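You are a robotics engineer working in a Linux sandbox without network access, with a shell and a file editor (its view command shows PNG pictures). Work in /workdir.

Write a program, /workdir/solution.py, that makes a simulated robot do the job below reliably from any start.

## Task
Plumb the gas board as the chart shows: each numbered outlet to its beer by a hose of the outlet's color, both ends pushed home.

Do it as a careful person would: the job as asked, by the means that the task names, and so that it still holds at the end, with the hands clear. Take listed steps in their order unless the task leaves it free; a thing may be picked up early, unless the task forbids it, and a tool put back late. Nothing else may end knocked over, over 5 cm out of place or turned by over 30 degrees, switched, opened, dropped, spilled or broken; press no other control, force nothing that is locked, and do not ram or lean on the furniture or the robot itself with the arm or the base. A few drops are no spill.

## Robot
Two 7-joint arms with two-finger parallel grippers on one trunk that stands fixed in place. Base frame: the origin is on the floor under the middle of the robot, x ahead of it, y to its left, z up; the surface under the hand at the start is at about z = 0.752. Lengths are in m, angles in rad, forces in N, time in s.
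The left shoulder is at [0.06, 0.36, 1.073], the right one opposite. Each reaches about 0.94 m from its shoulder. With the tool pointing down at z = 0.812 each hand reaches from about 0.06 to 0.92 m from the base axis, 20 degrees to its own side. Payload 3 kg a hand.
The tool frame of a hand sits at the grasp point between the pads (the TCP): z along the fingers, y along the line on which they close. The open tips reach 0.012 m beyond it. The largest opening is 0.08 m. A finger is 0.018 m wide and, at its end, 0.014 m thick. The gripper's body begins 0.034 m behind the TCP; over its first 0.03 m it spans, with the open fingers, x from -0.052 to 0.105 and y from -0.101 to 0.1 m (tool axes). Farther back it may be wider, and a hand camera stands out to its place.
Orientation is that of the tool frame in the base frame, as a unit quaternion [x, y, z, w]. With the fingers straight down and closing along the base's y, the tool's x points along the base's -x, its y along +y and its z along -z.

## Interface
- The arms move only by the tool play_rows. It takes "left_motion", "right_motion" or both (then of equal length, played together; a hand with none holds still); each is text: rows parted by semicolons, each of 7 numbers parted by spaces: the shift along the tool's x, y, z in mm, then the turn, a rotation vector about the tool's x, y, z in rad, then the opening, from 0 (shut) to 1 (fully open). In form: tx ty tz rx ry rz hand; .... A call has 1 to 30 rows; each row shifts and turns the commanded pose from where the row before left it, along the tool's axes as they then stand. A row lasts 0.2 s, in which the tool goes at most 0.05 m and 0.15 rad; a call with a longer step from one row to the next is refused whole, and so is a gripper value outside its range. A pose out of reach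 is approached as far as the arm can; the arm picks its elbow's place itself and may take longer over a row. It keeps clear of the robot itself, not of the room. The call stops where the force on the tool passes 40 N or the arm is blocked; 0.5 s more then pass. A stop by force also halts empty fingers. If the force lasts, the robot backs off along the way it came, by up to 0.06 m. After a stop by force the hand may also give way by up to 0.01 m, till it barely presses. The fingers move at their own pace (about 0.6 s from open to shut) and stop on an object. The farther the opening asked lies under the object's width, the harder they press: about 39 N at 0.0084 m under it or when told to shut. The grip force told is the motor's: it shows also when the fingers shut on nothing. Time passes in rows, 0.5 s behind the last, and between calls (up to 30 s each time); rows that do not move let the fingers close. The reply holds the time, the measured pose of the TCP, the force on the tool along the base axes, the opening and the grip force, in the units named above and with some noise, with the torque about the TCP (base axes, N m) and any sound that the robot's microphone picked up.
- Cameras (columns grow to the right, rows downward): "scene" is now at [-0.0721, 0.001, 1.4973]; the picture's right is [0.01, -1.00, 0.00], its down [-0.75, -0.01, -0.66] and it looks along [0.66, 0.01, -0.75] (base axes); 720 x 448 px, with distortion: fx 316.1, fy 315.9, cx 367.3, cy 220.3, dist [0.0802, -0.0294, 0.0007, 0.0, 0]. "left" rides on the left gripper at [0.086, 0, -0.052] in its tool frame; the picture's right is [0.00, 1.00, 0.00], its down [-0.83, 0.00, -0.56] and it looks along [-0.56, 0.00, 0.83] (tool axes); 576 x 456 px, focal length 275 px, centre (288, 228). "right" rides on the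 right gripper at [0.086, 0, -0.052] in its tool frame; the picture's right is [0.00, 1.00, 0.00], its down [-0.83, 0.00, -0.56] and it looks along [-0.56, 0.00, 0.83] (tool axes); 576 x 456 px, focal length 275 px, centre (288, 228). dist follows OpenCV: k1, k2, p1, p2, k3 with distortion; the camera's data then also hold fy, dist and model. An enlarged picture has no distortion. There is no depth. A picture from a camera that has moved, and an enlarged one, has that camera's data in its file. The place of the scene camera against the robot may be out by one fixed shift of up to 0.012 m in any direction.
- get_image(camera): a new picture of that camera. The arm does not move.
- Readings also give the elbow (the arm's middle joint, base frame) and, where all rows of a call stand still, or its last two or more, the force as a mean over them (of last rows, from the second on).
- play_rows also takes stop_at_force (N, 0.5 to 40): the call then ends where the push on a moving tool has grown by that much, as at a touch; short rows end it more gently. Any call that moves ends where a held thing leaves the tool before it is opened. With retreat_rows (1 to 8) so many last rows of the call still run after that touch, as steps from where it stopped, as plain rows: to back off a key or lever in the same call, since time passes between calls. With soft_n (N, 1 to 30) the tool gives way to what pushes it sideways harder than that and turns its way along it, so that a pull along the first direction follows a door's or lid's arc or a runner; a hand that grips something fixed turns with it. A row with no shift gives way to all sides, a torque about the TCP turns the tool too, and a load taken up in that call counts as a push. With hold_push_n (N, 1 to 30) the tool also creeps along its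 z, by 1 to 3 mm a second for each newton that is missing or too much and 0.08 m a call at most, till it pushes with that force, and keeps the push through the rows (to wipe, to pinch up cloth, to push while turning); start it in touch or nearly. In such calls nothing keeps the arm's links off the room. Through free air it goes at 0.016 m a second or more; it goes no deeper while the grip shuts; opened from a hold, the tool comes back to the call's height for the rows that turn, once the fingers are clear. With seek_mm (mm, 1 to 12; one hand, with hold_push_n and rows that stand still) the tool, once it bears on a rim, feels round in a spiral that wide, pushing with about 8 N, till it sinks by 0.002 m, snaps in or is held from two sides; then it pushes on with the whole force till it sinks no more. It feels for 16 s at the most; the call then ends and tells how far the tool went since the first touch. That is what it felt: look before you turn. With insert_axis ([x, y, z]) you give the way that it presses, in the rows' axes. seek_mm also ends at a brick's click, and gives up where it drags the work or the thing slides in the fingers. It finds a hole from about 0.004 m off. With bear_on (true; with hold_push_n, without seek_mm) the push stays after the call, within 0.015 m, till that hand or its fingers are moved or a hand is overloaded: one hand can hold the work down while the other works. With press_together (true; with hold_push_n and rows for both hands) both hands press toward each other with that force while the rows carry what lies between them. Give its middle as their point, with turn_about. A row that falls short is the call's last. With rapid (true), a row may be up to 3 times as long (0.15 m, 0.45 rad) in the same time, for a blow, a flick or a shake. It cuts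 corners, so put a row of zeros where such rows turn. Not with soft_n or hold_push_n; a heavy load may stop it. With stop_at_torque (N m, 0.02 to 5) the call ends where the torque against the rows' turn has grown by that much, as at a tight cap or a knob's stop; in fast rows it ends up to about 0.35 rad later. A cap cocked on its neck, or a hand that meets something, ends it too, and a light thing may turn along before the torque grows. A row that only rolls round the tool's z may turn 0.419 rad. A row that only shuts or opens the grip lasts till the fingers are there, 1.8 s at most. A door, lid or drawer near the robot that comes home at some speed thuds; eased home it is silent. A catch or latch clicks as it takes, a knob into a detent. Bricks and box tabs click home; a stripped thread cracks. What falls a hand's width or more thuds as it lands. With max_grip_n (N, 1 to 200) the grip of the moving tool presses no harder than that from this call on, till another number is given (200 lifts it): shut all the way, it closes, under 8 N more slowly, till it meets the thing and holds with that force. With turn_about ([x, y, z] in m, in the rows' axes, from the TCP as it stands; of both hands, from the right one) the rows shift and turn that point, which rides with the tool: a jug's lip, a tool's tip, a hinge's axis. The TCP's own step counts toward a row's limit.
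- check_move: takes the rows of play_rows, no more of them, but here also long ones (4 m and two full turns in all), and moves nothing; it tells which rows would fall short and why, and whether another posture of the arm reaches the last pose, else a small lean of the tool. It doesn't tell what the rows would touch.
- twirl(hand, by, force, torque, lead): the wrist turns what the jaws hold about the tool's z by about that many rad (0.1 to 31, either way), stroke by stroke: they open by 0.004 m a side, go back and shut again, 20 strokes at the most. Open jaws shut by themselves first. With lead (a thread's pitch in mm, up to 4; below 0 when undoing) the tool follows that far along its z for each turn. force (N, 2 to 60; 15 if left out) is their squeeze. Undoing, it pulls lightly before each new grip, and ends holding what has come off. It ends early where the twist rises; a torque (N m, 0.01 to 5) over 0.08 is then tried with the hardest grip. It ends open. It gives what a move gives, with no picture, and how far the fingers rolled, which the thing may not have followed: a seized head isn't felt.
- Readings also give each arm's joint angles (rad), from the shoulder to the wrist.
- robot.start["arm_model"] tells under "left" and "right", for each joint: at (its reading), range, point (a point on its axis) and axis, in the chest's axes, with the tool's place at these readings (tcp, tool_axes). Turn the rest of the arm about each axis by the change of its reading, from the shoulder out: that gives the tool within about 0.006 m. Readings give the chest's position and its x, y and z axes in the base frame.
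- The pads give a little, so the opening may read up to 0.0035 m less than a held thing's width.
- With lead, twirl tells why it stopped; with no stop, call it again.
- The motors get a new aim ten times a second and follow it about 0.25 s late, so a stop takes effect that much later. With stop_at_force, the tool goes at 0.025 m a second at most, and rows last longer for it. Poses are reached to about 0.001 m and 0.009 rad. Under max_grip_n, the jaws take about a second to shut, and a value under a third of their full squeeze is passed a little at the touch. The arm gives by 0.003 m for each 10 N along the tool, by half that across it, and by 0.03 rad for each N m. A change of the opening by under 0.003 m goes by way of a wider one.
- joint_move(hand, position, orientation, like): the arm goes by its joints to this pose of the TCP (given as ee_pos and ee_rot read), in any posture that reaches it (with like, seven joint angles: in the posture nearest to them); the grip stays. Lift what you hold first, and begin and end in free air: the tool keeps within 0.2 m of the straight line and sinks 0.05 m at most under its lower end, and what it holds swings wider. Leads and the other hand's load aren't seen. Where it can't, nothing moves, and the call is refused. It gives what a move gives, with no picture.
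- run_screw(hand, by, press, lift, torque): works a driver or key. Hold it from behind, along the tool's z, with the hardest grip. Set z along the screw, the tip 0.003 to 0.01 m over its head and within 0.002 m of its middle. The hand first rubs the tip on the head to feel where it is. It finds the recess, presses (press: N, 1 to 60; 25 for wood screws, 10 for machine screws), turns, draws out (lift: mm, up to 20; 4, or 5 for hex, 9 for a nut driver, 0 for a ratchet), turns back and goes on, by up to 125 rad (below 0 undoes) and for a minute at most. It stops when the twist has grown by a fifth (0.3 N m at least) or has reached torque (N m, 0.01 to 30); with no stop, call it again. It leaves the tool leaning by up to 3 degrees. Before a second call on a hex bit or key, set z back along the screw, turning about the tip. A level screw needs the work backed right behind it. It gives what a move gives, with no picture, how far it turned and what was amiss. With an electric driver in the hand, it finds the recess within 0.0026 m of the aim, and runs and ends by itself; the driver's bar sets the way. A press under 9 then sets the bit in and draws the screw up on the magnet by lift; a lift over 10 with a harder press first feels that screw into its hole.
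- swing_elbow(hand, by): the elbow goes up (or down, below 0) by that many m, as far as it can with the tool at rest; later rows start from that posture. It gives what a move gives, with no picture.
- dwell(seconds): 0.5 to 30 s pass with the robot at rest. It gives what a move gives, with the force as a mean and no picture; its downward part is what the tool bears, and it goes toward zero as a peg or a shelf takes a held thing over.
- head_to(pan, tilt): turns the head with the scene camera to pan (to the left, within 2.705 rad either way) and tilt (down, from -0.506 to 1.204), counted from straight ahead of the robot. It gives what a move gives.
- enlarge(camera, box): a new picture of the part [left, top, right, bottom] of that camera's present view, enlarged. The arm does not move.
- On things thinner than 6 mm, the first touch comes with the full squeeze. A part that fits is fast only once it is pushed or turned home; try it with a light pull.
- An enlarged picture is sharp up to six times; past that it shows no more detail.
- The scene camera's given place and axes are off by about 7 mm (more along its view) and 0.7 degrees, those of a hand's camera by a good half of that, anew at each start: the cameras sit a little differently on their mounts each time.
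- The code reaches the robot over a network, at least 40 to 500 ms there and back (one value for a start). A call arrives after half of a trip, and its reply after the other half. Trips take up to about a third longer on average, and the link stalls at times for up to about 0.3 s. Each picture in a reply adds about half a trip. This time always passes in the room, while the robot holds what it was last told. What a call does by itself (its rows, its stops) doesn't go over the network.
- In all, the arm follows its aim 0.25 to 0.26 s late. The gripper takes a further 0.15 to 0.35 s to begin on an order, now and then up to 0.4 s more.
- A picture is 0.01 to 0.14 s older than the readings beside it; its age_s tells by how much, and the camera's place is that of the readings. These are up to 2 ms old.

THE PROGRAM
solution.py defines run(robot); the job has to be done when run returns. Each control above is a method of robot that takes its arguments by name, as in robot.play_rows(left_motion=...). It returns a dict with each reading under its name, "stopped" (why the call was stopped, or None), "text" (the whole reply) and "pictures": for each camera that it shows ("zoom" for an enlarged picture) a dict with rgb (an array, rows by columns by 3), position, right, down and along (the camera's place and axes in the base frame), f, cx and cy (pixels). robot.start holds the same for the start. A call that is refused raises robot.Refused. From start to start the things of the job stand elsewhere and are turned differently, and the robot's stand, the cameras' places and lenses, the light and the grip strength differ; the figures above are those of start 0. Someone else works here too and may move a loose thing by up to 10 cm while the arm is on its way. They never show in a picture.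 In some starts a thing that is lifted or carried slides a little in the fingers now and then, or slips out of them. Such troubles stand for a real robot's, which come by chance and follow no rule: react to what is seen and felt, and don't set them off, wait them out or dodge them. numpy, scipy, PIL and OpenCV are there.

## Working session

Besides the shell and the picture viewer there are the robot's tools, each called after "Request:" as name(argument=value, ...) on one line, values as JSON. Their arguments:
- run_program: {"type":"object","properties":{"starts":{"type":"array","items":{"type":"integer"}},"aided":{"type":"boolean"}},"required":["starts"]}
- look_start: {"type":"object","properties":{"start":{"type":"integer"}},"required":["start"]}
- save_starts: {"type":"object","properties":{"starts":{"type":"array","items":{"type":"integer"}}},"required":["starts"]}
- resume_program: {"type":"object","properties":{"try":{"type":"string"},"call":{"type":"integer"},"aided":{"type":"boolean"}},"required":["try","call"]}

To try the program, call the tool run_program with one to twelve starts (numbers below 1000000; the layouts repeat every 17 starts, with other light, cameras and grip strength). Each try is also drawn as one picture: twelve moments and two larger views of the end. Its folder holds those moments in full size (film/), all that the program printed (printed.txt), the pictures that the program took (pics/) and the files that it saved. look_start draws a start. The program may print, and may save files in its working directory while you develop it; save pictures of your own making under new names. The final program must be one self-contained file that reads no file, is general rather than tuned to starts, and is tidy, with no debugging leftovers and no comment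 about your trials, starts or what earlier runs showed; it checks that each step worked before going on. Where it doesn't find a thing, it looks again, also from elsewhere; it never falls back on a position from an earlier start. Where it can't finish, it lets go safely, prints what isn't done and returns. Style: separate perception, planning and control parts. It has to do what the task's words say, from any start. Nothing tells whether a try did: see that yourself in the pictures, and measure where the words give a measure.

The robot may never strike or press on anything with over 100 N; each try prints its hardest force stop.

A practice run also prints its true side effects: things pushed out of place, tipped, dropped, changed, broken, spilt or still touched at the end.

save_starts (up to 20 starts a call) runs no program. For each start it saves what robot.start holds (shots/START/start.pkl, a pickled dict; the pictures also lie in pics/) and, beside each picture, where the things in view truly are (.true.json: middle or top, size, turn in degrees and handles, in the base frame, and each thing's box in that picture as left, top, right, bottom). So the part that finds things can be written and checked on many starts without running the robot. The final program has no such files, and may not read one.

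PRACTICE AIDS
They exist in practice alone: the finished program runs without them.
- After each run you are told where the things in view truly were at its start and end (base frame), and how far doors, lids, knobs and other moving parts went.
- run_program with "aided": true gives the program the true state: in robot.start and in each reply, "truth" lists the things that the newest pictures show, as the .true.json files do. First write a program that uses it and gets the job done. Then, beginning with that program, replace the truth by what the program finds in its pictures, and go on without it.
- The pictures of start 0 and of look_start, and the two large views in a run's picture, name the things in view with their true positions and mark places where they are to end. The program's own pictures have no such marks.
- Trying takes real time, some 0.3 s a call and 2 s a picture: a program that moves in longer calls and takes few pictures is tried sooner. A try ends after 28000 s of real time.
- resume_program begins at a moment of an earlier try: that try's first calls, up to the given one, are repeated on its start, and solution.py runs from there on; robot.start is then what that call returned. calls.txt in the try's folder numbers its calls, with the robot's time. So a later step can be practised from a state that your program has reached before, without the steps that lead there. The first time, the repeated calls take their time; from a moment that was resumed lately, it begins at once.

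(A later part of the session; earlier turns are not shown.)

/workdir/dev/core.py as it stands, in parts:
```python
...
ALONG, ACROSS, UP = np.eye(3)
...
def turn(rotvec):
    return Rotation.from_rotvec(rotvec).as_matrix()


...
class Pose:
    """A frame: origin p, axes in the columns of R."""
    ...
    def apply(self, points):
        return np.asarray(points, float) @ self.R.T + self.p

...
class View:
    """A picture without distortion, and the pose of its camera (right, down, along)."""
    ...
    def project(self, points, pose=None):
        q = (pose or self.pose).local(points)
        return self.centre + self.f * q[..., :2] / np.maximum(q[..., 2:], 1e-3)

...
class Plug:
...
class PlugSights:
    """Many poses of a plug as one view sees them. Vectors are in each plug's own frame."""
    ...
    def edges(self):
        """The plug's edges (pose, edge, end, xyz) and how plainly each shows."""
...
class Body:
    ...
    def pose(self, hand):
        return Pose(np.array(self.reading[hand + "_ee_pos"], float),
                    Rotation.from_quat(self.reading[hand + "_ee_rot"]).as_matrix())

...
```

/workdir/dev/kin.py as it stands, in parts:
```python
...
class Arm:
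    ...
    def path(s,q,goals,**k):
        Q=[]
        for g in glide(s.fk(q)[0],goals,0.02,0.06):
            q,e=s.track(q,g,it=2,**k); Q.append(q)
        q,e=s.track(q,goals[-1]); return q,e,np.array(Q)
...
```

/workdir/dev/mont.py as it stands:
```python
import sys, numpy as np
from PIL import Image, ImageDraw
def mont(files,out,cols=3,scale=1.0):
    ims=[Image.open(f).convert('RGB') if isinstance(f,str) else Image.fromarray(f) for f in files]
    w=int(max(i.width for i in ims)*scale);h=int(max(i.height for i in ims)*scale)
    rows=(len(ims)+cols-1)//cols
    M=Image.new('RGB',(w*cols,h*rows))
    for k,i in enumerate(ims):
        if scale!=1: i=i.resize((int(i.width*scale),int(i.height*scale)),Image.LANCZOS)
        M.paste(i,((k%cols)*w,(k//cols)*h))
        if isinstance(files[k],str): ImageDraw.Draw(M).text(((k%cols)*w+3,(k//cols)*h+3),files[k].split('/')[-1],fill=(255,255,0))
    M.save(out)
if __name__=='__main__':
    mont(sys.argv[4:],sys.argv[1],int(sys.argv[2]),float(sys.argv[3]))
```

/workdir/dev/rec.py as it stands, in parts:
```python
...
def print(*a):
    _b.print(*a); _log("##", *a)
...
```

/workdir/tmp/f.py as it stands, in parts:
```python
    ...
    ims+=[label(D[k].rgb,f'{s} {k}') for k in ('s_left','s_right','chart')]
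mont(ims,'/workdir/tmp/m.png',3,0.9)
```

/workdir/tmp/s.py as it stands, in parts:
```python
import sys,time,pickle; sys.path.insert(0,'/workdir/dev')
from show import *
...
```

Request:
run_program(starts=[2,8,16], aided=true)

```text
start 2: the program ran to its end; ended at 858 s after 473 calls; force stops 0; side effects: none; picture: runs/010_start2/film.png
truly, at the start (base frame, m): red gas hose middle [0.502, 0.341, 0.744]; red hose plug middle [0.47, 0.251, 0.748], turned -179.0 degrees; red hose plug middle [0.538, 0.252, 0.748], turned -179.0 degrees; red gas hose middle [0.583, -0.414, 0.744]; red hose plug middle [0.581, -0.318, 0.748], turned -20.0 degrees; red hose plug middle [0.645, -0.341, 0.748], turned -20.0 degrees; red gas hose middle [0.769, 0.352, 0.744]; red hose plug middle [0.7, 0.285, 0.748], turned 155.0 degrees; red hose plug middle [0.762, 0.256, 0.748], turned 155.0 degrees; red gas hose middle [0.737, -0.379, 0.744]; red hose plug middle [0.734, -0.283, 0.748], turned -19.0 degrees; red hose plug middle [0.798, -0.305, 0.748], turned -19.0 degrees; blue gas hose middle [0.616, 0.307, 0.744]; blue hose plug middle [0.58, 0.218, 0.748], turned 179.0 degrees; blue hose plug middle [0.648, 0.217, 0.748], turned 179.0 degrees; blue gas hose middle [0.48, -0.44, 0.744]
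truly, at the end (base frame, m): red gas hose middle [0.706, -0.044, 0.771]; red hose plug middle [0.72, 0.085, 0.782], turned 0.0 degrees; red hose plug middle [0.632, -0.144, 0.782], turned 179.0 degrees; red gas hose middle [0.734, -0.02, 0.778]; red hose plug middle [0.72, -0.145, 0.782], turned 180.0 degrees; red hose plug middle [0.676, 0.085, 0.782], turned 0.0 degrees; red gas hose middle [0.588, -0.046, 0.783]; red hose plug middle [0.632, 0.085, 0.782], turned 0.0 degrees; red hose plug middle [0.5, -0.145, 0.782], turned 179.0 degrees; red gas hose middle [0.626, -0.03, 0.791]; red hose plug middle [0.588, 0.085, 0.782], turned -180.0 degrees; red hose plug middle [0.588, -0.145, 0.782], turned 0.0 degrees; blue gas hose middle [0.56, -0.021, 0.782]; blue hose plug middle [0.5, 0.085, 0.782], turned 1.0 degrees; blue hose plug middle [0.544, -0.145, 0.782], turned 180.0 degrees; blue gas hose middle [0.632, -0.014, 0.777]
Setback: no plug is seen to hang from the hose
Setback: no plug is seen to hang from the hose
Setback: no plug is seen to hang from the hose
Setback: the hanging plug has moved
Setback: no plug is seen to hang from the hose
Setback: the plug has slid in the fingers
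All lines are plumbed as the chart shows.

start 8: the program ran to its end; ended at 656 s after 416 calls; force stops 0; side effects: none; picture: runs/010_start8/film.png
truly, at the start (base frame, m): red gas hose middle [0.566, 0.303, 0.746]; red hose plug middle [0.536, 0.213, 0.749], turned -177.0 degrees; red hose plug middle [0.602, 0.214, 0.748], turned -178.0 degrees; red gas hose middle [0.586, -0.525, 0.744]; red hose plug middle [0.586, -0.433, 0.748], turned -22.0 degrees; red hose plug middle [0.644, -0.448, 0.748], turned -17.0 degrees; red gas hose middle [0.746, 0.255, 0.744]; red hose plug middle [0.699, 0.171, 0.748], turned 171.0 degrees; red hose plug middle [0.766, 0.161, 0.748], turned 171.0 degrees; red gas hose middle [0.76, -0.494, 0.744]; red hose plug middle [0.722, -0.406, 0.748], turned 2.0 degrees; red hose plug middle [0.79, -0.403, 0.748], turned 2.0 degrees; blue gas hose middle [0.528, 0.229, 0.744]; blue hose plug middle [0.508, 0.135, 0.748], turned -171.0 degrees; blue hose plug middle [0.575, 0.147, 0.748], turned -172.0 degrees; blue gas hose middle [0.558, -0.521, 0.75]
truly, at the end (base frame, m): red gas hose middle [0.62, -0.131, 0.805]; red hose plug middle [0.588, -0.245, 0.782], turned 0.0 degrees; red hose plug middle [0.588, -0.015, 0.783], turned -179.0 degrees; red gas hose middle [0.675, -0.129, 0.801]; red hose plug middle [0.72, -0.015, 0.782], turned 179.0 degrees; red hose plug middle [0.632, -0.245, 0.782], turned 180.0 degrees; red gas hose middle [0.732, -0.119, 0.793]; red hose plug middle [0.676, -0.014, 0.782], turned 0.0 degrees; red hose plug middle [0.72, -0.245, 0.782], turned -180.0 degrees; red gas hose middle [0.588, -0.146, 0.777]; red hose plug middle [0.5, -0.245, 0.782], turned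 179.0 degrees; red hose plug middle [0.632, -0.014, 0.782], turned 0.0 degrees; blue gas hose middle [0.559, -0.12, 0.783]; blue hose plug middle [0.5, -0.014, 0.782], turned 0.0 degrees; blue hose plug middle [0.544, -0.245, 0.782], turned 180.0 degrees; blue gas hose middle [0.631, -0.114, 0.774]
Setback: no plug is seen to hang from the hose
All lines are plumbed as the chart shows.

start 16: the program ran to its end; ended at 849 s after 462 calls; force stops 0; side effects: none; picture: runs/010_start16/film.png
truly, at the start (base frame, m): red gas hose middle [0.547, 0.282, 0.744]; red hose plug middle [0.508, 0.195, 0.748], turned 177.0 degrees; red hose plug middle [0.576, 0.191, 0.748], turned 177.0 degrees; red gas hose middle [0.579, -0.34, 0.751]; red hose plug middle [0.658, -0.323, 0.75], turned 119.0 degrees; red hose plug middle [0.666, -0.346, 0.755], turned 70.0 degrees; red gas hose middle [0.78, 0.279, 0.747]; red hose plug middle [0.836, 0.21, 0.748], turned -121.0 degrees; red hose plug middle [0.851, 0.227, 0.748], turned -146.0 degrees; red gas hose middle [0.782, -0.454, 0.744]; red hose plug middle [0.761, -0.36, 0.748], turned -8.0 degrees; red hose plug middle [0.828, -0.37, 0.748], turned -8.0 degrees; blue gas hose middle [0.699, 0.31, 0.744]; blue hose plug middle [0.635, 0.239, 0.748], turned 158.0 degrees; blue hose plug middle [0.695, 0.215, 0.748], turned 156.0 degrees; blue gas hose middle [0.592, -0.358, 0.748]
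truly, at the end (base frame, m): red gas hose middle [0.757, -0.095, 0.777]; red hose plug middle [0.77, 0.036, 0.782], turned 0.0 degrees; red hose plug middle [0.682, -0.195, 0.782], turned 179.0 degrees; red gas hose middle [0.601, -0.066, 0.794]; red hose plug middle [0.682, 0.036, 0.782], turned -1.0 degrees; red hose plug middle [0.55, -0.195, 0.782], turned 0.0 degrees; red gas hose middle [0.64, -0.08, 0.808]; red hose plug middle [0.638, 0.036, 0.782], turned 0.0 degrees; red hose plug middle [0.638, -0.195, 0.782], turned 1.0 degrees; red gas hose middle [0.785, -0.071, 0.784]; red hose plug middle [0.77, -0.195, 0.782], turned 180.0 degrees; red hose plug middle [0.726, 0.036, 0.783], turned 2.0 degrees; blue gas hose middle [0.683, -0.064, 0.784]; blue hose plug middle [0.595, 0.035, 0.782], turned 2.0 degrees; blue hose plug middle [0.726, -0.195, 0.782], turned 180.0 degrees; blue gas hose middle [0.576, -0.078, 0.807]
Setback: no plug is seen to hang from the hose
Setback: the hanging plug has moved
All lines are plumbed as the chart shows.
```

```bash
cd /workdir; cat > dev/show.py <<'E'
import sys,pickle; sys.path.insert(0,'/workdir/dev')
from core import *
from mont import mont
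np.set_printoptions(precision=4,suppress=True,linewidth=220)
def load(d):
    D=pickle.load(open(f'/workdir/runs/{d}/D.pkl','rb'))
    for k in ('board','chart'):
        if D.get(k) is not None: D[k]=Pose(*D[k])
    return D
def view(D,i):
    e=D['log'][i]; p=dict(e['pic']); p['rgb']=np.ascontiguousarray(cv2.imdecode(p['rgb'],1)[...,::-1]); return View(p,D['err'].get(e['camera']))
def tool(D,i,h):
    r=D['log'][i]['reading']; return Pose(np.array(r[h+'_ee_pos']),Rotation.from_quat(r[h+'_ee_rot']).as_matrix())
def label(im,t):
    im=np.ascontiguousarray(im).copy(); cv2.putText(im,t,(4,16),0,0.55,(255,255,0),1,cv2.LINE_AA); return im
def draw_plug(v,pose,im=None,col=(0,255,0)):
    im=np.ascontiguousarray(v.rgb).copy() if im is None else im
    e,w=PlugSights(v,pose.p[None],pose.R[None]).edges()
    for seg,ww in zip(e[0],w[0]):
        if ww>0.3:
            a,b=(v.project(pose.apply(seg))*16).round().astype(int)
            cv2.line(im,tuple(map(int,a)),tuple(map(int,b)),col,1,cv2.LINE_AA,4)
    return im
def true_plugs(truth):
    out=[]
    for t in truth or []:
        if 'plug' in t['name']:
            h=np.radians(t['yaw']+90); R=turn(UP*h)@turn([0,np.radians(90-t['tilt']),0])
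            out.append(Plug(Pose(np.array(t['centre'])-0.0025*R[:,0],R),t['name'].split()[0],t['tilt']))
    return out
if __name__=='__main__':
    D=load(sys.argv[1]); L=D['log']
    if len(sys.argv)==2:
        print([(i,e['tag'],e['camera']) for i,e in enumerate(L)])
    else:
        idx=[int(a) for a in sys.argv[4:]]
        mont([label(view(D,i).rgb,f"{i} {L[i]['tag'][:30]} {L[i]['camera']}") for i in idx],'/workdir/tmp/m.png',int(sys.argv[2]),float(sys.argv[3]))
E
sed -n 1,130p runs/010_start2/log.txt | cut -c1-250; tail -n1 runs/010_start*/log.txt
```

```text
   1 [  3.1] get_bearings/move | l [0.36  0.55  1.051] F[0.8 0.1 0.3] q[-0.2 -0.6 -0.3  2.7 -0.2  1.1 -0.4] | r [ 0.358 -0.549  1.05 ] F[ 0.6  0.5 -0.2] q[-0.2 -0.6 -0.4  2.7 -0.3  1.1 -0.4] op 80.1 80.0 
   2 [  4.6] get_bearings/turn_head op 80.1 80.0 
   3         get_bearings/turn_head/look picture 0 scene
   4         get_bearings/locate_board/look picture 1 scene
   5         get_bearings/locate_board/look_at_board/look_closely/look picture 2 scene
   6 [ 11.8] get_bearings/locate_board/move | l [0.594 0.042 1.042] F[0.5 0.6 0.5] q[ 0.3  0.3  0.3  1.8 -0.1  1.1  0.4] op 80.1 80.0 
   7         get_bearings/locate_board/look picture 3 left
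   8 [ 17.1] get_bearings/locate_board/move | l [0.606 0.108 0.915] F[ 0.2  0.6 -0.1] q[0.3 0.4 0.1 2.  0.1 0.8 1.3] op 80.1 80.0 
   9         get_bearings/locate_board/look picture 4 left
  10 [ 22.4] get_bearings/locate_board/move | l [0.605 0.102 0.973] F[-0.6  0.9  0.8] q[ 0.2  0.4  0.3  1.8 -0.3  1.2 -0.6] op 80.1 80.0 
  11         get_bearings/locate_board/look picture 5 left
  12 [ 25.2] get_bearings/locate_board/move | l [0.559 0.122 0.903] F[-0.2  0.4 -0.4] q[ 0.2  0.2  0.2  2.3 -1.   0.5 -0.1] op 80.1 80.0 
  13         get_bearings/locate_board/look picture 6 left
  14 [ 27.6] get_bearings/locate_board/park | l [0.558 0.124 1.03 ] F[ 0.4 -0.2  0. ] q[ 0.2 -0.   0.3  2.3 -0.6  0.6 -0.5] op 80.1 80.0 
  15 [ 29.9] get_bearings/locate_board/park/swing | l [0.36 0.55 1.05] F[-0.6 -0.6 -0.1] q[-0.2 -0.6 -0.3  2.7 -0.2  1.1 -0.4] op 80.1 80.0 
  16 [ 33.5] get_bearings/locate_board/move | r [ 0.556 -0.109  1.042] F[0.  0.3 0. ] q[ 0.3  0.1  0.2  2.1 -0.   1.   0.3] op 80.1 80.0 
  17         get_bearings/locate_board/look picture 7 right
  18 [ 39.0] get_bearings/locate_board/move | r [ 0.602 -0.163  0.916] F[-0.4  0.  -0.4] q[0.3 0.3 0.1 2.1 0.2 0.8 1.2] op 80.1 80.0 
  19         get_bearings/locate_board/look picture 8 right
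  20 [ 44.4] get_bearings/locate_board/move | r [ 0.601 -0.157  0.971] F[-1.3  0.6  0. ] q[ 0.2  0.3  0.3  1.9 -0.3  1.1 -0.6] op 80.1 80.0 
  21         get_bearings/locate_board/look picture 9 right
  22 [ 47.2] get_bearings/locate_board/move | r [ 0.556 -0.18   0.902] F[-0.5  0.2  0.4] q[ 0.2  0.2  0.1  2.4 -1.   0.4 -0.2] op 80.1 80.0 
  23         get_bearings/locate_board/look picture 10 right
  24 [ 49.7] get_bearings/locate_board/park | r [ 0.554 -0.18   1.03 ] F[ 0.5 -0.5  0. ] q[ 0.2 -0.1  0.2  2.4 -0.5  0.6 -0.6] op 80.1 80.0 
  25 [ 51.5] get_bearings/locate_board/park/swing | r [ 0.36 -0.55  1.05] F[ 0.4 -0.4  0.2] q[-0.2 -0.6 -0.3  2.7 -0.2  1.1 -0.4] op 80.1 80.0 
       calibrate 1.4s (array([ 0.61  , -0.03  ,  0.7518]), {'scene': 12, 'left': 32, 'right': 31})
  26         get_bearings/locate_board/look picture 11 scene
  27         get_bearings/look_closely/look picture 12 scene
       find_chart 0.3s (array([ 0.813 , -0.0182,  0.7398]), -0.016282325914366735)
  28         get_bearings/look_at_board/look_closely/look picture 13 scene
       read_chart 0.4s [((0, 2), 'red'), ((1, 0), 'red'), ((2, 5), 'red'), ((3, 3), 'red'), ((4, 1), 'blue'), ((5, 4), 'blue')]
  29         fetch_hose/find_grasp/look_closely/look picture 14 scene
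       survey 0.9s ([('r', [0.47, 0.254], 1), ('r', [0.538, 0.256], 1), ('r', [0.763, 0.259], 1), ('r', [0.702, 0.288], 1), ('b', [0.581, 0.221], 1), ('b', [0.648, 0.22], 1)], 83)
  30         fetch_hose/find_grasp/look_closely/look picture 15 scene
       survey 1.2s ([('r', [0.579, -0.32], 1), ('r', [0.643, -0.343], 1), ('r', [0.732, -0.285], 1), ('r', [0.796, -0.307], 1), ('b', [0.461, -0.347], 0), ('b', [0.528, -0.36], 0)], 89)
  31 [ 62.9] fetch_hose/set_out/move | l [0.472 0.257 1.088] F[ 0.8 -0.1  0. ] q[-0.2 -0.4  0.3  2.5  0.4  1.1  1.6] op 30.2 80.0 
  32 [ 65.5] fetch_hose/move | l [0.399 0.255 0.868] F[-0.4 -0.2  0.3] q[-0.1 -0.1  0.4  2.9  0.7  0.4  1.3] op 30.2 80.0 
  33         fetch_hose/look picture 16 left
  34 [ 68.1] fetch_hose/move | l [0.47  0.256 0.799] F[-0.2 -0.2  0. ] q[-0.1  0.3  0.3  2.6  0.5  0.2  1.3] op 30.2 80.0 
  35         fetch_hose/look picture 17 left
       refit_spot 0.2s (True, (array([-0.0009, -0.0021,  0.0007]), array([ 0.0242, -0.9997, -0.0076]), 'err [-1.  -1.2  0.3] tilt 90/90'))
  36 [ 69.8] fetch_hose/settle/move | l [0.469 0.253 0.777] F[-0.2 -0.9  0.3] q[-0.1  0.4  0.3  2.6  0.5  0.2  1.3] op 30.2 80.0 
  37 [ 70.9] fetch_hose/settle/move | l [0.469 0.254 0.777] F[-0.6  0.4  0.4] q[-0.1  0.4  0.3  2.6  0.5  0.2  1.3] op 30.2 80.0 
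  38 [ 73.3] fetch_hose | l [0.469 0.255 0.758] F[-0.4 -0.2  0.6] q[-0.1  0.4  0.3  2.6  0.5  0.1  1.3] op 30.2 80.0 
  39 [ 75.5] fetch_hose | l [0.468 0.254 0.754] F[-0.5 -0.5 -0.3] q[-0.1  0.4  0.4  2.6  0.5  0.1  1.3] op 30.2 80.0 
  40 [ 77.0] fetch_hose/set_grip/hold_still | l [0.468 0.254 0.755] F[ 0.1 -0.  -0.1] q[-0.1  0.4  0.4  2.6  0.5  0.1  1.3] op 16.8 80.0 
  41 [ 81.0] fetch_hose/move | l [0.471 0.256 1.09 ] F[0.4 0.5 0.2] q[-0.1 -0.4  0.3  2.5  0.3  1.1  1.6] op 16.7 80.0 
  42         take_free_plug/measure_hold/look picture 18 left
       held_plug 0.1s (array([0.1, 0. , 8.3]), 11.0, 'was', array([ 0.7, -0. ,  7.5]), 'err [-0.3 -0.3 -1.4] tilt 90/92')
  43 [ 85.5] take_free_plug/set_out/move | l [0.534 0.02  1.2  ] F[ 0.2  0.3 -0.5] q[0.2 0.2 0.4 1.5 0.  1.6 0.6] op 17.0 80.0 
  44 [ 89.3] take_free_plug/set_out/swing | r [ 0.598 -0.24   1.067] F[-0.3 -1.  -0.9] q[-0.   0.   0.   2.1  0.9  1.2 -2. ] op 17.0 80.0 
  45 [ 92.1] take_free_plug/move | r [ 0.554 -0.141  1.008] F[0.4 0.4 0.1] q[-0.1  0.3  0.2  2.3  1.6  1.5 -2.6] op 17.0 60.3 
  46         take_free_plug/look picture 19 right
  47 [ 94.5] take_free_plug/move | r [ 0.641 -0.138  1.005] F[0.4 0.2 0.8] q[-0.1  0.5  0.2  2.   1.5  1.5 -2.4] op 17.0 60.3 
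  48         take_free_plug/look picture 20 right
       hanging_plugs 1.6s [(0.81, array([ 0.0012, -0.0549, -0.0038]), array([-0.4453, -0.1684, -0.8794]), 'err [-0.9  0.7  0.8] tilt 28/31')]
  49 [ 99.2] take_free_plug/move | r [ 0.604 -0.08   1.011] F[-0.3  0.2 -0.4] q[-0.   0.4  0.2  2.1  1.5  1.3 -1.9] op 17.0 40.0 
  50         take_free_plug/look picture 21 right
  51 [101.5] take_free_plug/settle/move | r [ 0.601 -0.033  1.006] F[-0.9  0.   0.6] q[ 0.   0.4  0.2  2.   1.5  1.3 -1.9] op 17.0 40.0 
  52 [102.6] take_free_plug/settle/move | r [ 0.601 -0.033  1.005] F[-0.1  0.3  0. ] q[ 0.   0.4  0.2  2.   1.5  1.3 -1.9] op 17.0 40.0 
  53 [103.6] take_free_plug/settle/move | r [ 0.602 -0.034  1.004] F[-0.4 -1.1 -0.3] q[ 0.   0.4  0.2  2.   1.5  1.3 -1.9] op 17.0 40.0 
  54 [105.0] take_free_plug/set_grip/hold_still | r [ 0.601 -0.034  1.005] F[-0.  -0.2  0. ] q[ 0.   0.4  0.2  2.   1.5  1.3 -1.9] op 17.0 16.1 
  55         take_free_plug/measure_hold/look picture 22 right
       held_plug 0.2s (array([1.1, 0. , 1.1]), 1.6, 'was', array([2., 0., 0.]), 'err [0.6 2.4 1.3] tilt 30/31')
  56         take_free_plug/measure_hold/look picture 23 left
       held_plug 0.3s (array([-1.7,  0. ,  6.7]), 15.6, 'was', array([0.1, 0. , 8.3]), 'err [ 1.4  0.1 -1. ] tilt 86/95')
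  57 [111.2] plug_in_first/move | l [0.72  0.057 0.816] F[ 0.1  0.2 -0.1] q[ 0.2  1.   0.4  1.2 -0.7  1.2 -0.8] | r [ 0.72  -0.132  0.887] F[ 0.2 -0.4 -0.4] q[ 0.3  0.6 -0.   1.7  0.6  0.8 -1.7] op 17.0 16.1 
  58         plug_in_first/measure_hold/look picture 24 right
       held_plug 0.2s (array([0.3, 0. , 0.9]), 2.8, 'was', array([1.1, 0. , 1.1]), 'err [-0.1  3.  -0.1] tilt 63/66')
  59         plug_in_first/plug_in/measure_hold/look picture 25 left
       held_plug 0.1s (array([-0.3,  0. ,  6.7]), 8.2, 'was', array([-1.7,  0. ,  6.7]), 'err [ 0.5 -0.2 -0.6] tilt 98/100')
  60 [114.5] plug_in_first/plug_in/move | l [0.72  0.059 0.789] F[ 0.3  0.4 -0.2] q[ 0.1  1.   0.4  1.3 -0.6  1.  -0.8] op 17.0 16.1 
  61 [115.6] plug_in_first/plug_in/settle/move | l [0.72  0.064 0.788] F[-0.2 -0.2  0.5] q[ 0.1  1.   0.4  1.3 -0.6  1.  -0.8] op 17.0 16.1 
  62 [116.9] plug_in_first/plug_in/settle/move | l [0.721 0.063 0.787] F[0.3 0.2 0.1] q[ 0.1  1.   0.4  1.3 -0.6  1.  -0.8] op 17.0 16.1 
  63 [118.0] plug_in_first/plug_in/settle/move | l [0.72  0.063 0.789] F[-0.5  1.1 -0.2] q[ 0.1  1.   0.4  1.3 -0.6  1.  -0.8] op 17.0 16.1 
  64 [121.9] plug_in_first/plug_in/push_home/step | l [0.72  0.083 0.789] F[  5.7 -13.6  -4.4] q[ 0.1  1.   0.5  1.4 -0.6  1.  -0.8] op 16.9 16.1 snap
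  65 [123.2] plug_in_first/plug_in/push_home/relax/hold_still | l [0.72  0.083 0.789] F[  5.3 -13.1  -5. ] q[ 0.1  1.   0.5  1.4 -0.6  1.  -0.8] op 16.9 16.1 
  66 [124.3] plug_in_first/plug_in/push_home/relax/step | l [0.72  0.083 0.789] F[-5.  -4.8  1.2] q[ 0.1  1.   0.4  1.4 -0.6  1.  -0.8] op 16.9 16.1 
  67 [125.6] plug_in_first/plug_in/push_home/relax/hold_still | l [0.72  0.083 0.789] F[-4.9 -4.4  2.1] q[ 0.1  1.   0.4  1.4 -0.6  1.  -0.8] op 16.9 16.1 
  68 [126.6] plug_in_first/plug_in/push_home/relax/step | l [0.72  0.083 0.789] F[-0.2 -2.8 -0.4] q[ 0.1  1.   0.4  1.4 -0.6  1.  -0.8] op 16.9 16.1 
  69 [127.9] plug_in_first/plug_in/push_home/relax/hold_still | l [0.72  0.083 0.789] F[ 0.1 -2.8 -0.6] q[ 0.1  1.   0.4  1.4 -0.6  1.  -0.8] op 16.9 16.1 
  70 [129.5] plug_in_first/plug_in/push_home/step | l [0.72  0.083 0.789] F[-3.   3.5  0.7] q[ 0.1  1.   0.4  1.4 -0.6  1.  -0.8] op 16.9 16.1 
  71 [130.6] plug_in_first/plug_in/push_home/step | l [0.72  0.083 0.789] F[ 0.4 -2.6 -0.9] q[ 0.1  1.   0.4  1.4 -0.6  1.  -0.8] op 16.9 16.1 
  72 [132.1] plug_in_first/plug_in/set_grip/hold_still | l [0.72  0.084 0.789] F[-0.1 -0.9  0.2] q[ 0.1  1.   0.4  1.4 -0.6  1.  -0.8] op 26.5 16.1 
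  73 [134.4] plug_in_first/plug_in/move | l [0.671 0.158 0.981] F[ 0.1  0.6 -0.9] q[-0.2  0.5  0.6  1.7 -0.4  1.1 -1. ] op 26.5 16.1 
  74 [136.1] plug_in_first/plug_in/park | l [0.67  0.157 1.031] F[ 0.3 -0.6 -0.4] q[-0.2  0.4  0.6  1.7 -0.4  1.2 -1. ] op 26.5 16.1 
  75 [138.9] plug_in_first/plug_in/park/swing | l [0.36 0.55 1.05] F[ 0.2 -0.1  0.8] q[-0.2 -0.6 -0.3  2.7 -0.2  1.1 -0.4] op 26.5 16.1 
  76 [141.5] plug_in_second/move | r [ 0.632 -0.117  0.808] F[0.5 0.4 0.2] q[ 0.6  0.6 -0.2  1.9  0.2  0.6 -1.3] op 26.5 16.1 
  77         plug_in_second/plug_in/measure_hold/look picture 26 right
       held_plug 0.2s (array([1.4, 0. , 0.8]), 1.2, 'was', array([0.3, 0. , 0.9]), 'err [ 0.6  1.  -0.6] tilt 92/93')
  78 [144.2] plug_in_second/plug_in/move | r [ 0.632 -0.119  0.783] F[ 0.1 -1.3  1.4] q[ 0.6  0.7 -0.2  1.9  0.2  0.6 -1.3] op 26.5 16.1 
  79 [145.2] plug_in_second/plug_in/settle/move | r [ 0.632 -0.121  0.782] F[ 0.5 -0.3  0.3] q[ 0.6  0.7 -0.2  1.9  0.2  0.6 -1.3] op 26.5 16.1 
  80 [146.4] plug_in_second/plug_in/settle/move | r [ 0.632 -0.124  0.783] F[ 0.2 -0.5  0.4] q[ 0.6  0.7 -0.2  1.9  0.2  0.6 -1.3] op 26.5 16.1 
  81 [147.5] plug_in_second/plug_in/settle/move | r [ 0.632 -0.122  0.783] F[-0.8 -0.1 -0.3] q[ 0.6  0.7 -0.2  1.9  0.2  0.6 -1.3] op 26.5 16.1 
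  82 [151.1] plug_in_second/plug_in/push_home/step | r [ 0.632 -0.138  0.782] F[-0.8 -4.5  0.1] q[ 0.6  0.7 -0.2  1.9  0.2  0.6 -1.3] op 26.5 15.8 snap STOP stopped in row 14 (right hand): the force on the tool changed by as much as was asked; the co
  83 [152.5] plug_in_second/plug_in/push_home/relax/hold_still | r [ 0.632 -0.138  0.782] F[ 0.1 -3.8  0.1] q[ 0.6  0.7 -0.2  1.9  0.2  0.6 -1.3] op 26.5 15.8 
  84 [153.6] plug_in_second/plug_in/push_home/relax/step | r [ 0.632 -0.138  0.782] F[ 0.3 -3.5  0.2] q[ 0.6  0.7 -0.2  1.9  0.2  0.6 -1.3] op 26.5 15.8 
  85 [154.9] plug_in_second/plug_in/push_home/relax/hold_still | r [ 0.632 -0.138  0.782] F[ 0.9 -3.2 -0. ] q[ 0.6  0.7 -0.2  1.9  0.2  0.6 -1.3] op 26.5 15.8 
  86 [156.1] plug_in_second/plug_in/push_home/relax/step | r [ 0.632 -0.138  0.782] F[ 0.  -3.  -0.7] q[ 0.6  0.7 -0.2  1.9  0.2  0.6 -1.3] op 26.5 15.8 
  87 [157.3] plug_in_second/plug_in/push_home/relax/hold_still | r [ 0.632 -0.138  0.782] F[ 0.5 -2.2 -0.1] q[ 0.6  0.7 -0.2  1.9  0.2  0.6 -1.3] op 26.5 15.8 
  88 [159.0] plug_in_second/plug_in/push_home/step | r [ 0.632 -0.138  0.782] F[-0.6 -8.3 -0.2] q[ 0.6  0.7 -0.2  1.9  0.2  0.6 -1.3] op 26.5 15.8 
  89 [160.0] plug_in_second/plug_in/push_home/step | r [ 0.632 -0.138  0.782] F[-0.1 -2.4  0.4] q[ 0.6  0.7 -0.2  1.9  0.2  0.6 -1.3] op 26.5 15.8 
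  90 [161.6] plug_in_second/plug_in/set_grip/hold_still | r [ 0.632 -0.137  0.783] F[ 0.4 -1.1 -1.1] q[ 0.6  0.7 -0.2  1.9  0.2  0.6 -1.3] op 26.5 26.7 
  91 [163.9] plug_in_second/plug_in/move | r [ 0.582 -0.216  0.979] F[-0.4  0.1  0.2] q[ 0.6  0.1 -0.3  2.2  0.   0.8 -1.3] op 26.5 26.7 
  92 [165.6] plug_in_second/plug_in/park | r [ 0.582 -0.217  1.029] F[-0.5 -0.7 -0.2] q[ 0.6  0.  -0.3  2.1 -0.   1.  -1.3] op 26.5 26.7 
  93 [168.2] plug_in_second/plug_in/park/swing | r [ 0.36 -0.55  1.05] F[-0.1  0.5 -0.1] q[-0.2 -0.6 -0.3  2.7 -0.2  1.1 -0.4] op 26.5 26.7 
  94         fetch_hose/find_grasp/look_closely/look picture 27 scene
       survey 0.8s ([('r', [0.763, 0.259], 1), ('r', [0.702, 0.287], 1), ('b', [0.581, 0.221], 1), ('b', [0.648, 0.22], 1)], 52)
  95         fetch_hose/find_grasp/look_closely/look picture 28 scene
       survey 1.2s ([('r', [0.579, -0.32], 1), ('r', [0.643, -0.343], 1), ('r', [0.732, -0.286], 1), ('r', [0.796, -0.307], 1), ('b', [0.461, -0.347], 0), ('b', [0.528, -0.36], 0)], 88)
  96 [175.9] fetch_hose/set_out/move | r [ 0.579 -0.322  1.091] F[ 0.4 -0.5  0.9] q[-0.2 -0.1  0.2  2.2  0.3  1.   1.8] op 26.5 29.9 
  97 [178.6] fetch_hose/move | r [ 0.511 -0.299  0.863] F[ 0.8 -1.3  0.1] q[-0.1  0.1  0.2  2.6  0.4  0.4  1.6] op 26.5 29.9 
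  98         fetch_hose/look picture 29 right
  99 [181.1] fetch_hose/move | r [ 0.579 -0.322  0.8  ] F[0.2 0.3 0. ] q[-0.1  0.4  0.2  2.3  0.4  0.3  1.6] op 26.5 29.9 
 100         fetch_hose/look picture 30 right
       refit_spot 0.2s (True, (array([ 0.0009, -0.0008, -0.0006]), array([ 0.3341,  0.9424, -0.0184]), 'err [-0.5 -0.2 -1.1] tilt 89/90'))
 101 [183.0] fetch_hose/settle/move | r [ 0.578 -0.322  0.778] F[ 0.2  0.4 -0.5] q[-0.1  0.5  0.2  2.3  0.4  0.3  1.6] op 26.5 29.9 
 102 [184.0] fetch_hose/settle/move | r [ 0.58  -0.323  0.776] F[ 0.8 -0.4 -0.8] q[-0.1  0.5  0.2  2.3  0.4  0.3  1.6] op 26.5 29.9 
 103 [185.1] fetch_hose/settle/move | r [ 0.578 -0.324  0.778] F[0.5 0.2 0. ] q[-0.1  0.5  0.2  2.3  0.4  0.3  1.6] op 26.5 29.9 
 104 [187.8] fetch_hose | r [ 0.579 -0.322  0.759] F[-0.3  0.5  0.3] q[-0.1  0.5  0.2  2.3  0.4  0.2  1.6] op 26.5 29.9 
 105 [189.9] fetch_hose | r [ 0.578 -0.322  0.755] F[-0.7 -0.7  0.5] q[-0.1  0.6  0.2  2.3  0.4  0.2  1.6] op 26.5 29.9 
 106 [191.3] fetch_hose/set_grip/hold_still | r [ 0.578 -0.322  0.755] F[-0.2  0.1  0.2] q[-0.1  0.6  0.2  2.3  0.4  0.2  1.6] op 26.5 16.5 
 107 [195.4] fetch_hose/move | r [ 0.577 -0.323  1.09 ] F[ 0.3 -0.2 -0.2] q[-0.1 -0.1  0.2  2.2  0.2  1.   1.8] op 26.5 16.5 
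 108         take_free_plug/measure_hold/look picture 31 right
       held_plug 0.1s (array([-3.6, -0. , 10.2]), 15.7, 'was', array([0.5, 0. , 7.6]), 'err [-0.9 -3.2 -3.9] tilt 86/90')
 109 [200.3] take_free_plug/set_out/move | r [ 0.532 -0.079  1.19 ] F[-0.6  0.   0.5] q[ 0.2 -0.   0.4  1.8  0.   1.4  0.5] op 26.5 16.5 
 110 [203.9] take_free_plug/set_out/swing | l [0.531 0.18  1.072] F[-0.2  1.   1. ] q[-0.4 -0.2  0.5  2.3  1.   1.1 -2. ] op 26.5 16.5 
 111 [206.7] take_free_plug/move | l [0.484 0.08  1.011] F[ 0.4  0.  -0.1] q[-0.3  0.1  0.5  2.5  1.7  1.4 -2.6] op 59.5 16.5 
 112         take_free_plug/look picture 32 left
 113 [209.4] take_free_plug/move | l [0.576 0.081 1.011] F[ 0.3  1.2 -0.4] q[-0.3  0.4  0.5  2.2  1.6  1.4 -2.5] op 59.5 16.5 
==> runs/010_start16/log.txt <==
real time 1499.297242641449

==> runs/010_start2/log.txt <==
real time 1431.4863955974579

==> runs/010_start8/log.txt <==
real time 1171.714878320694
```

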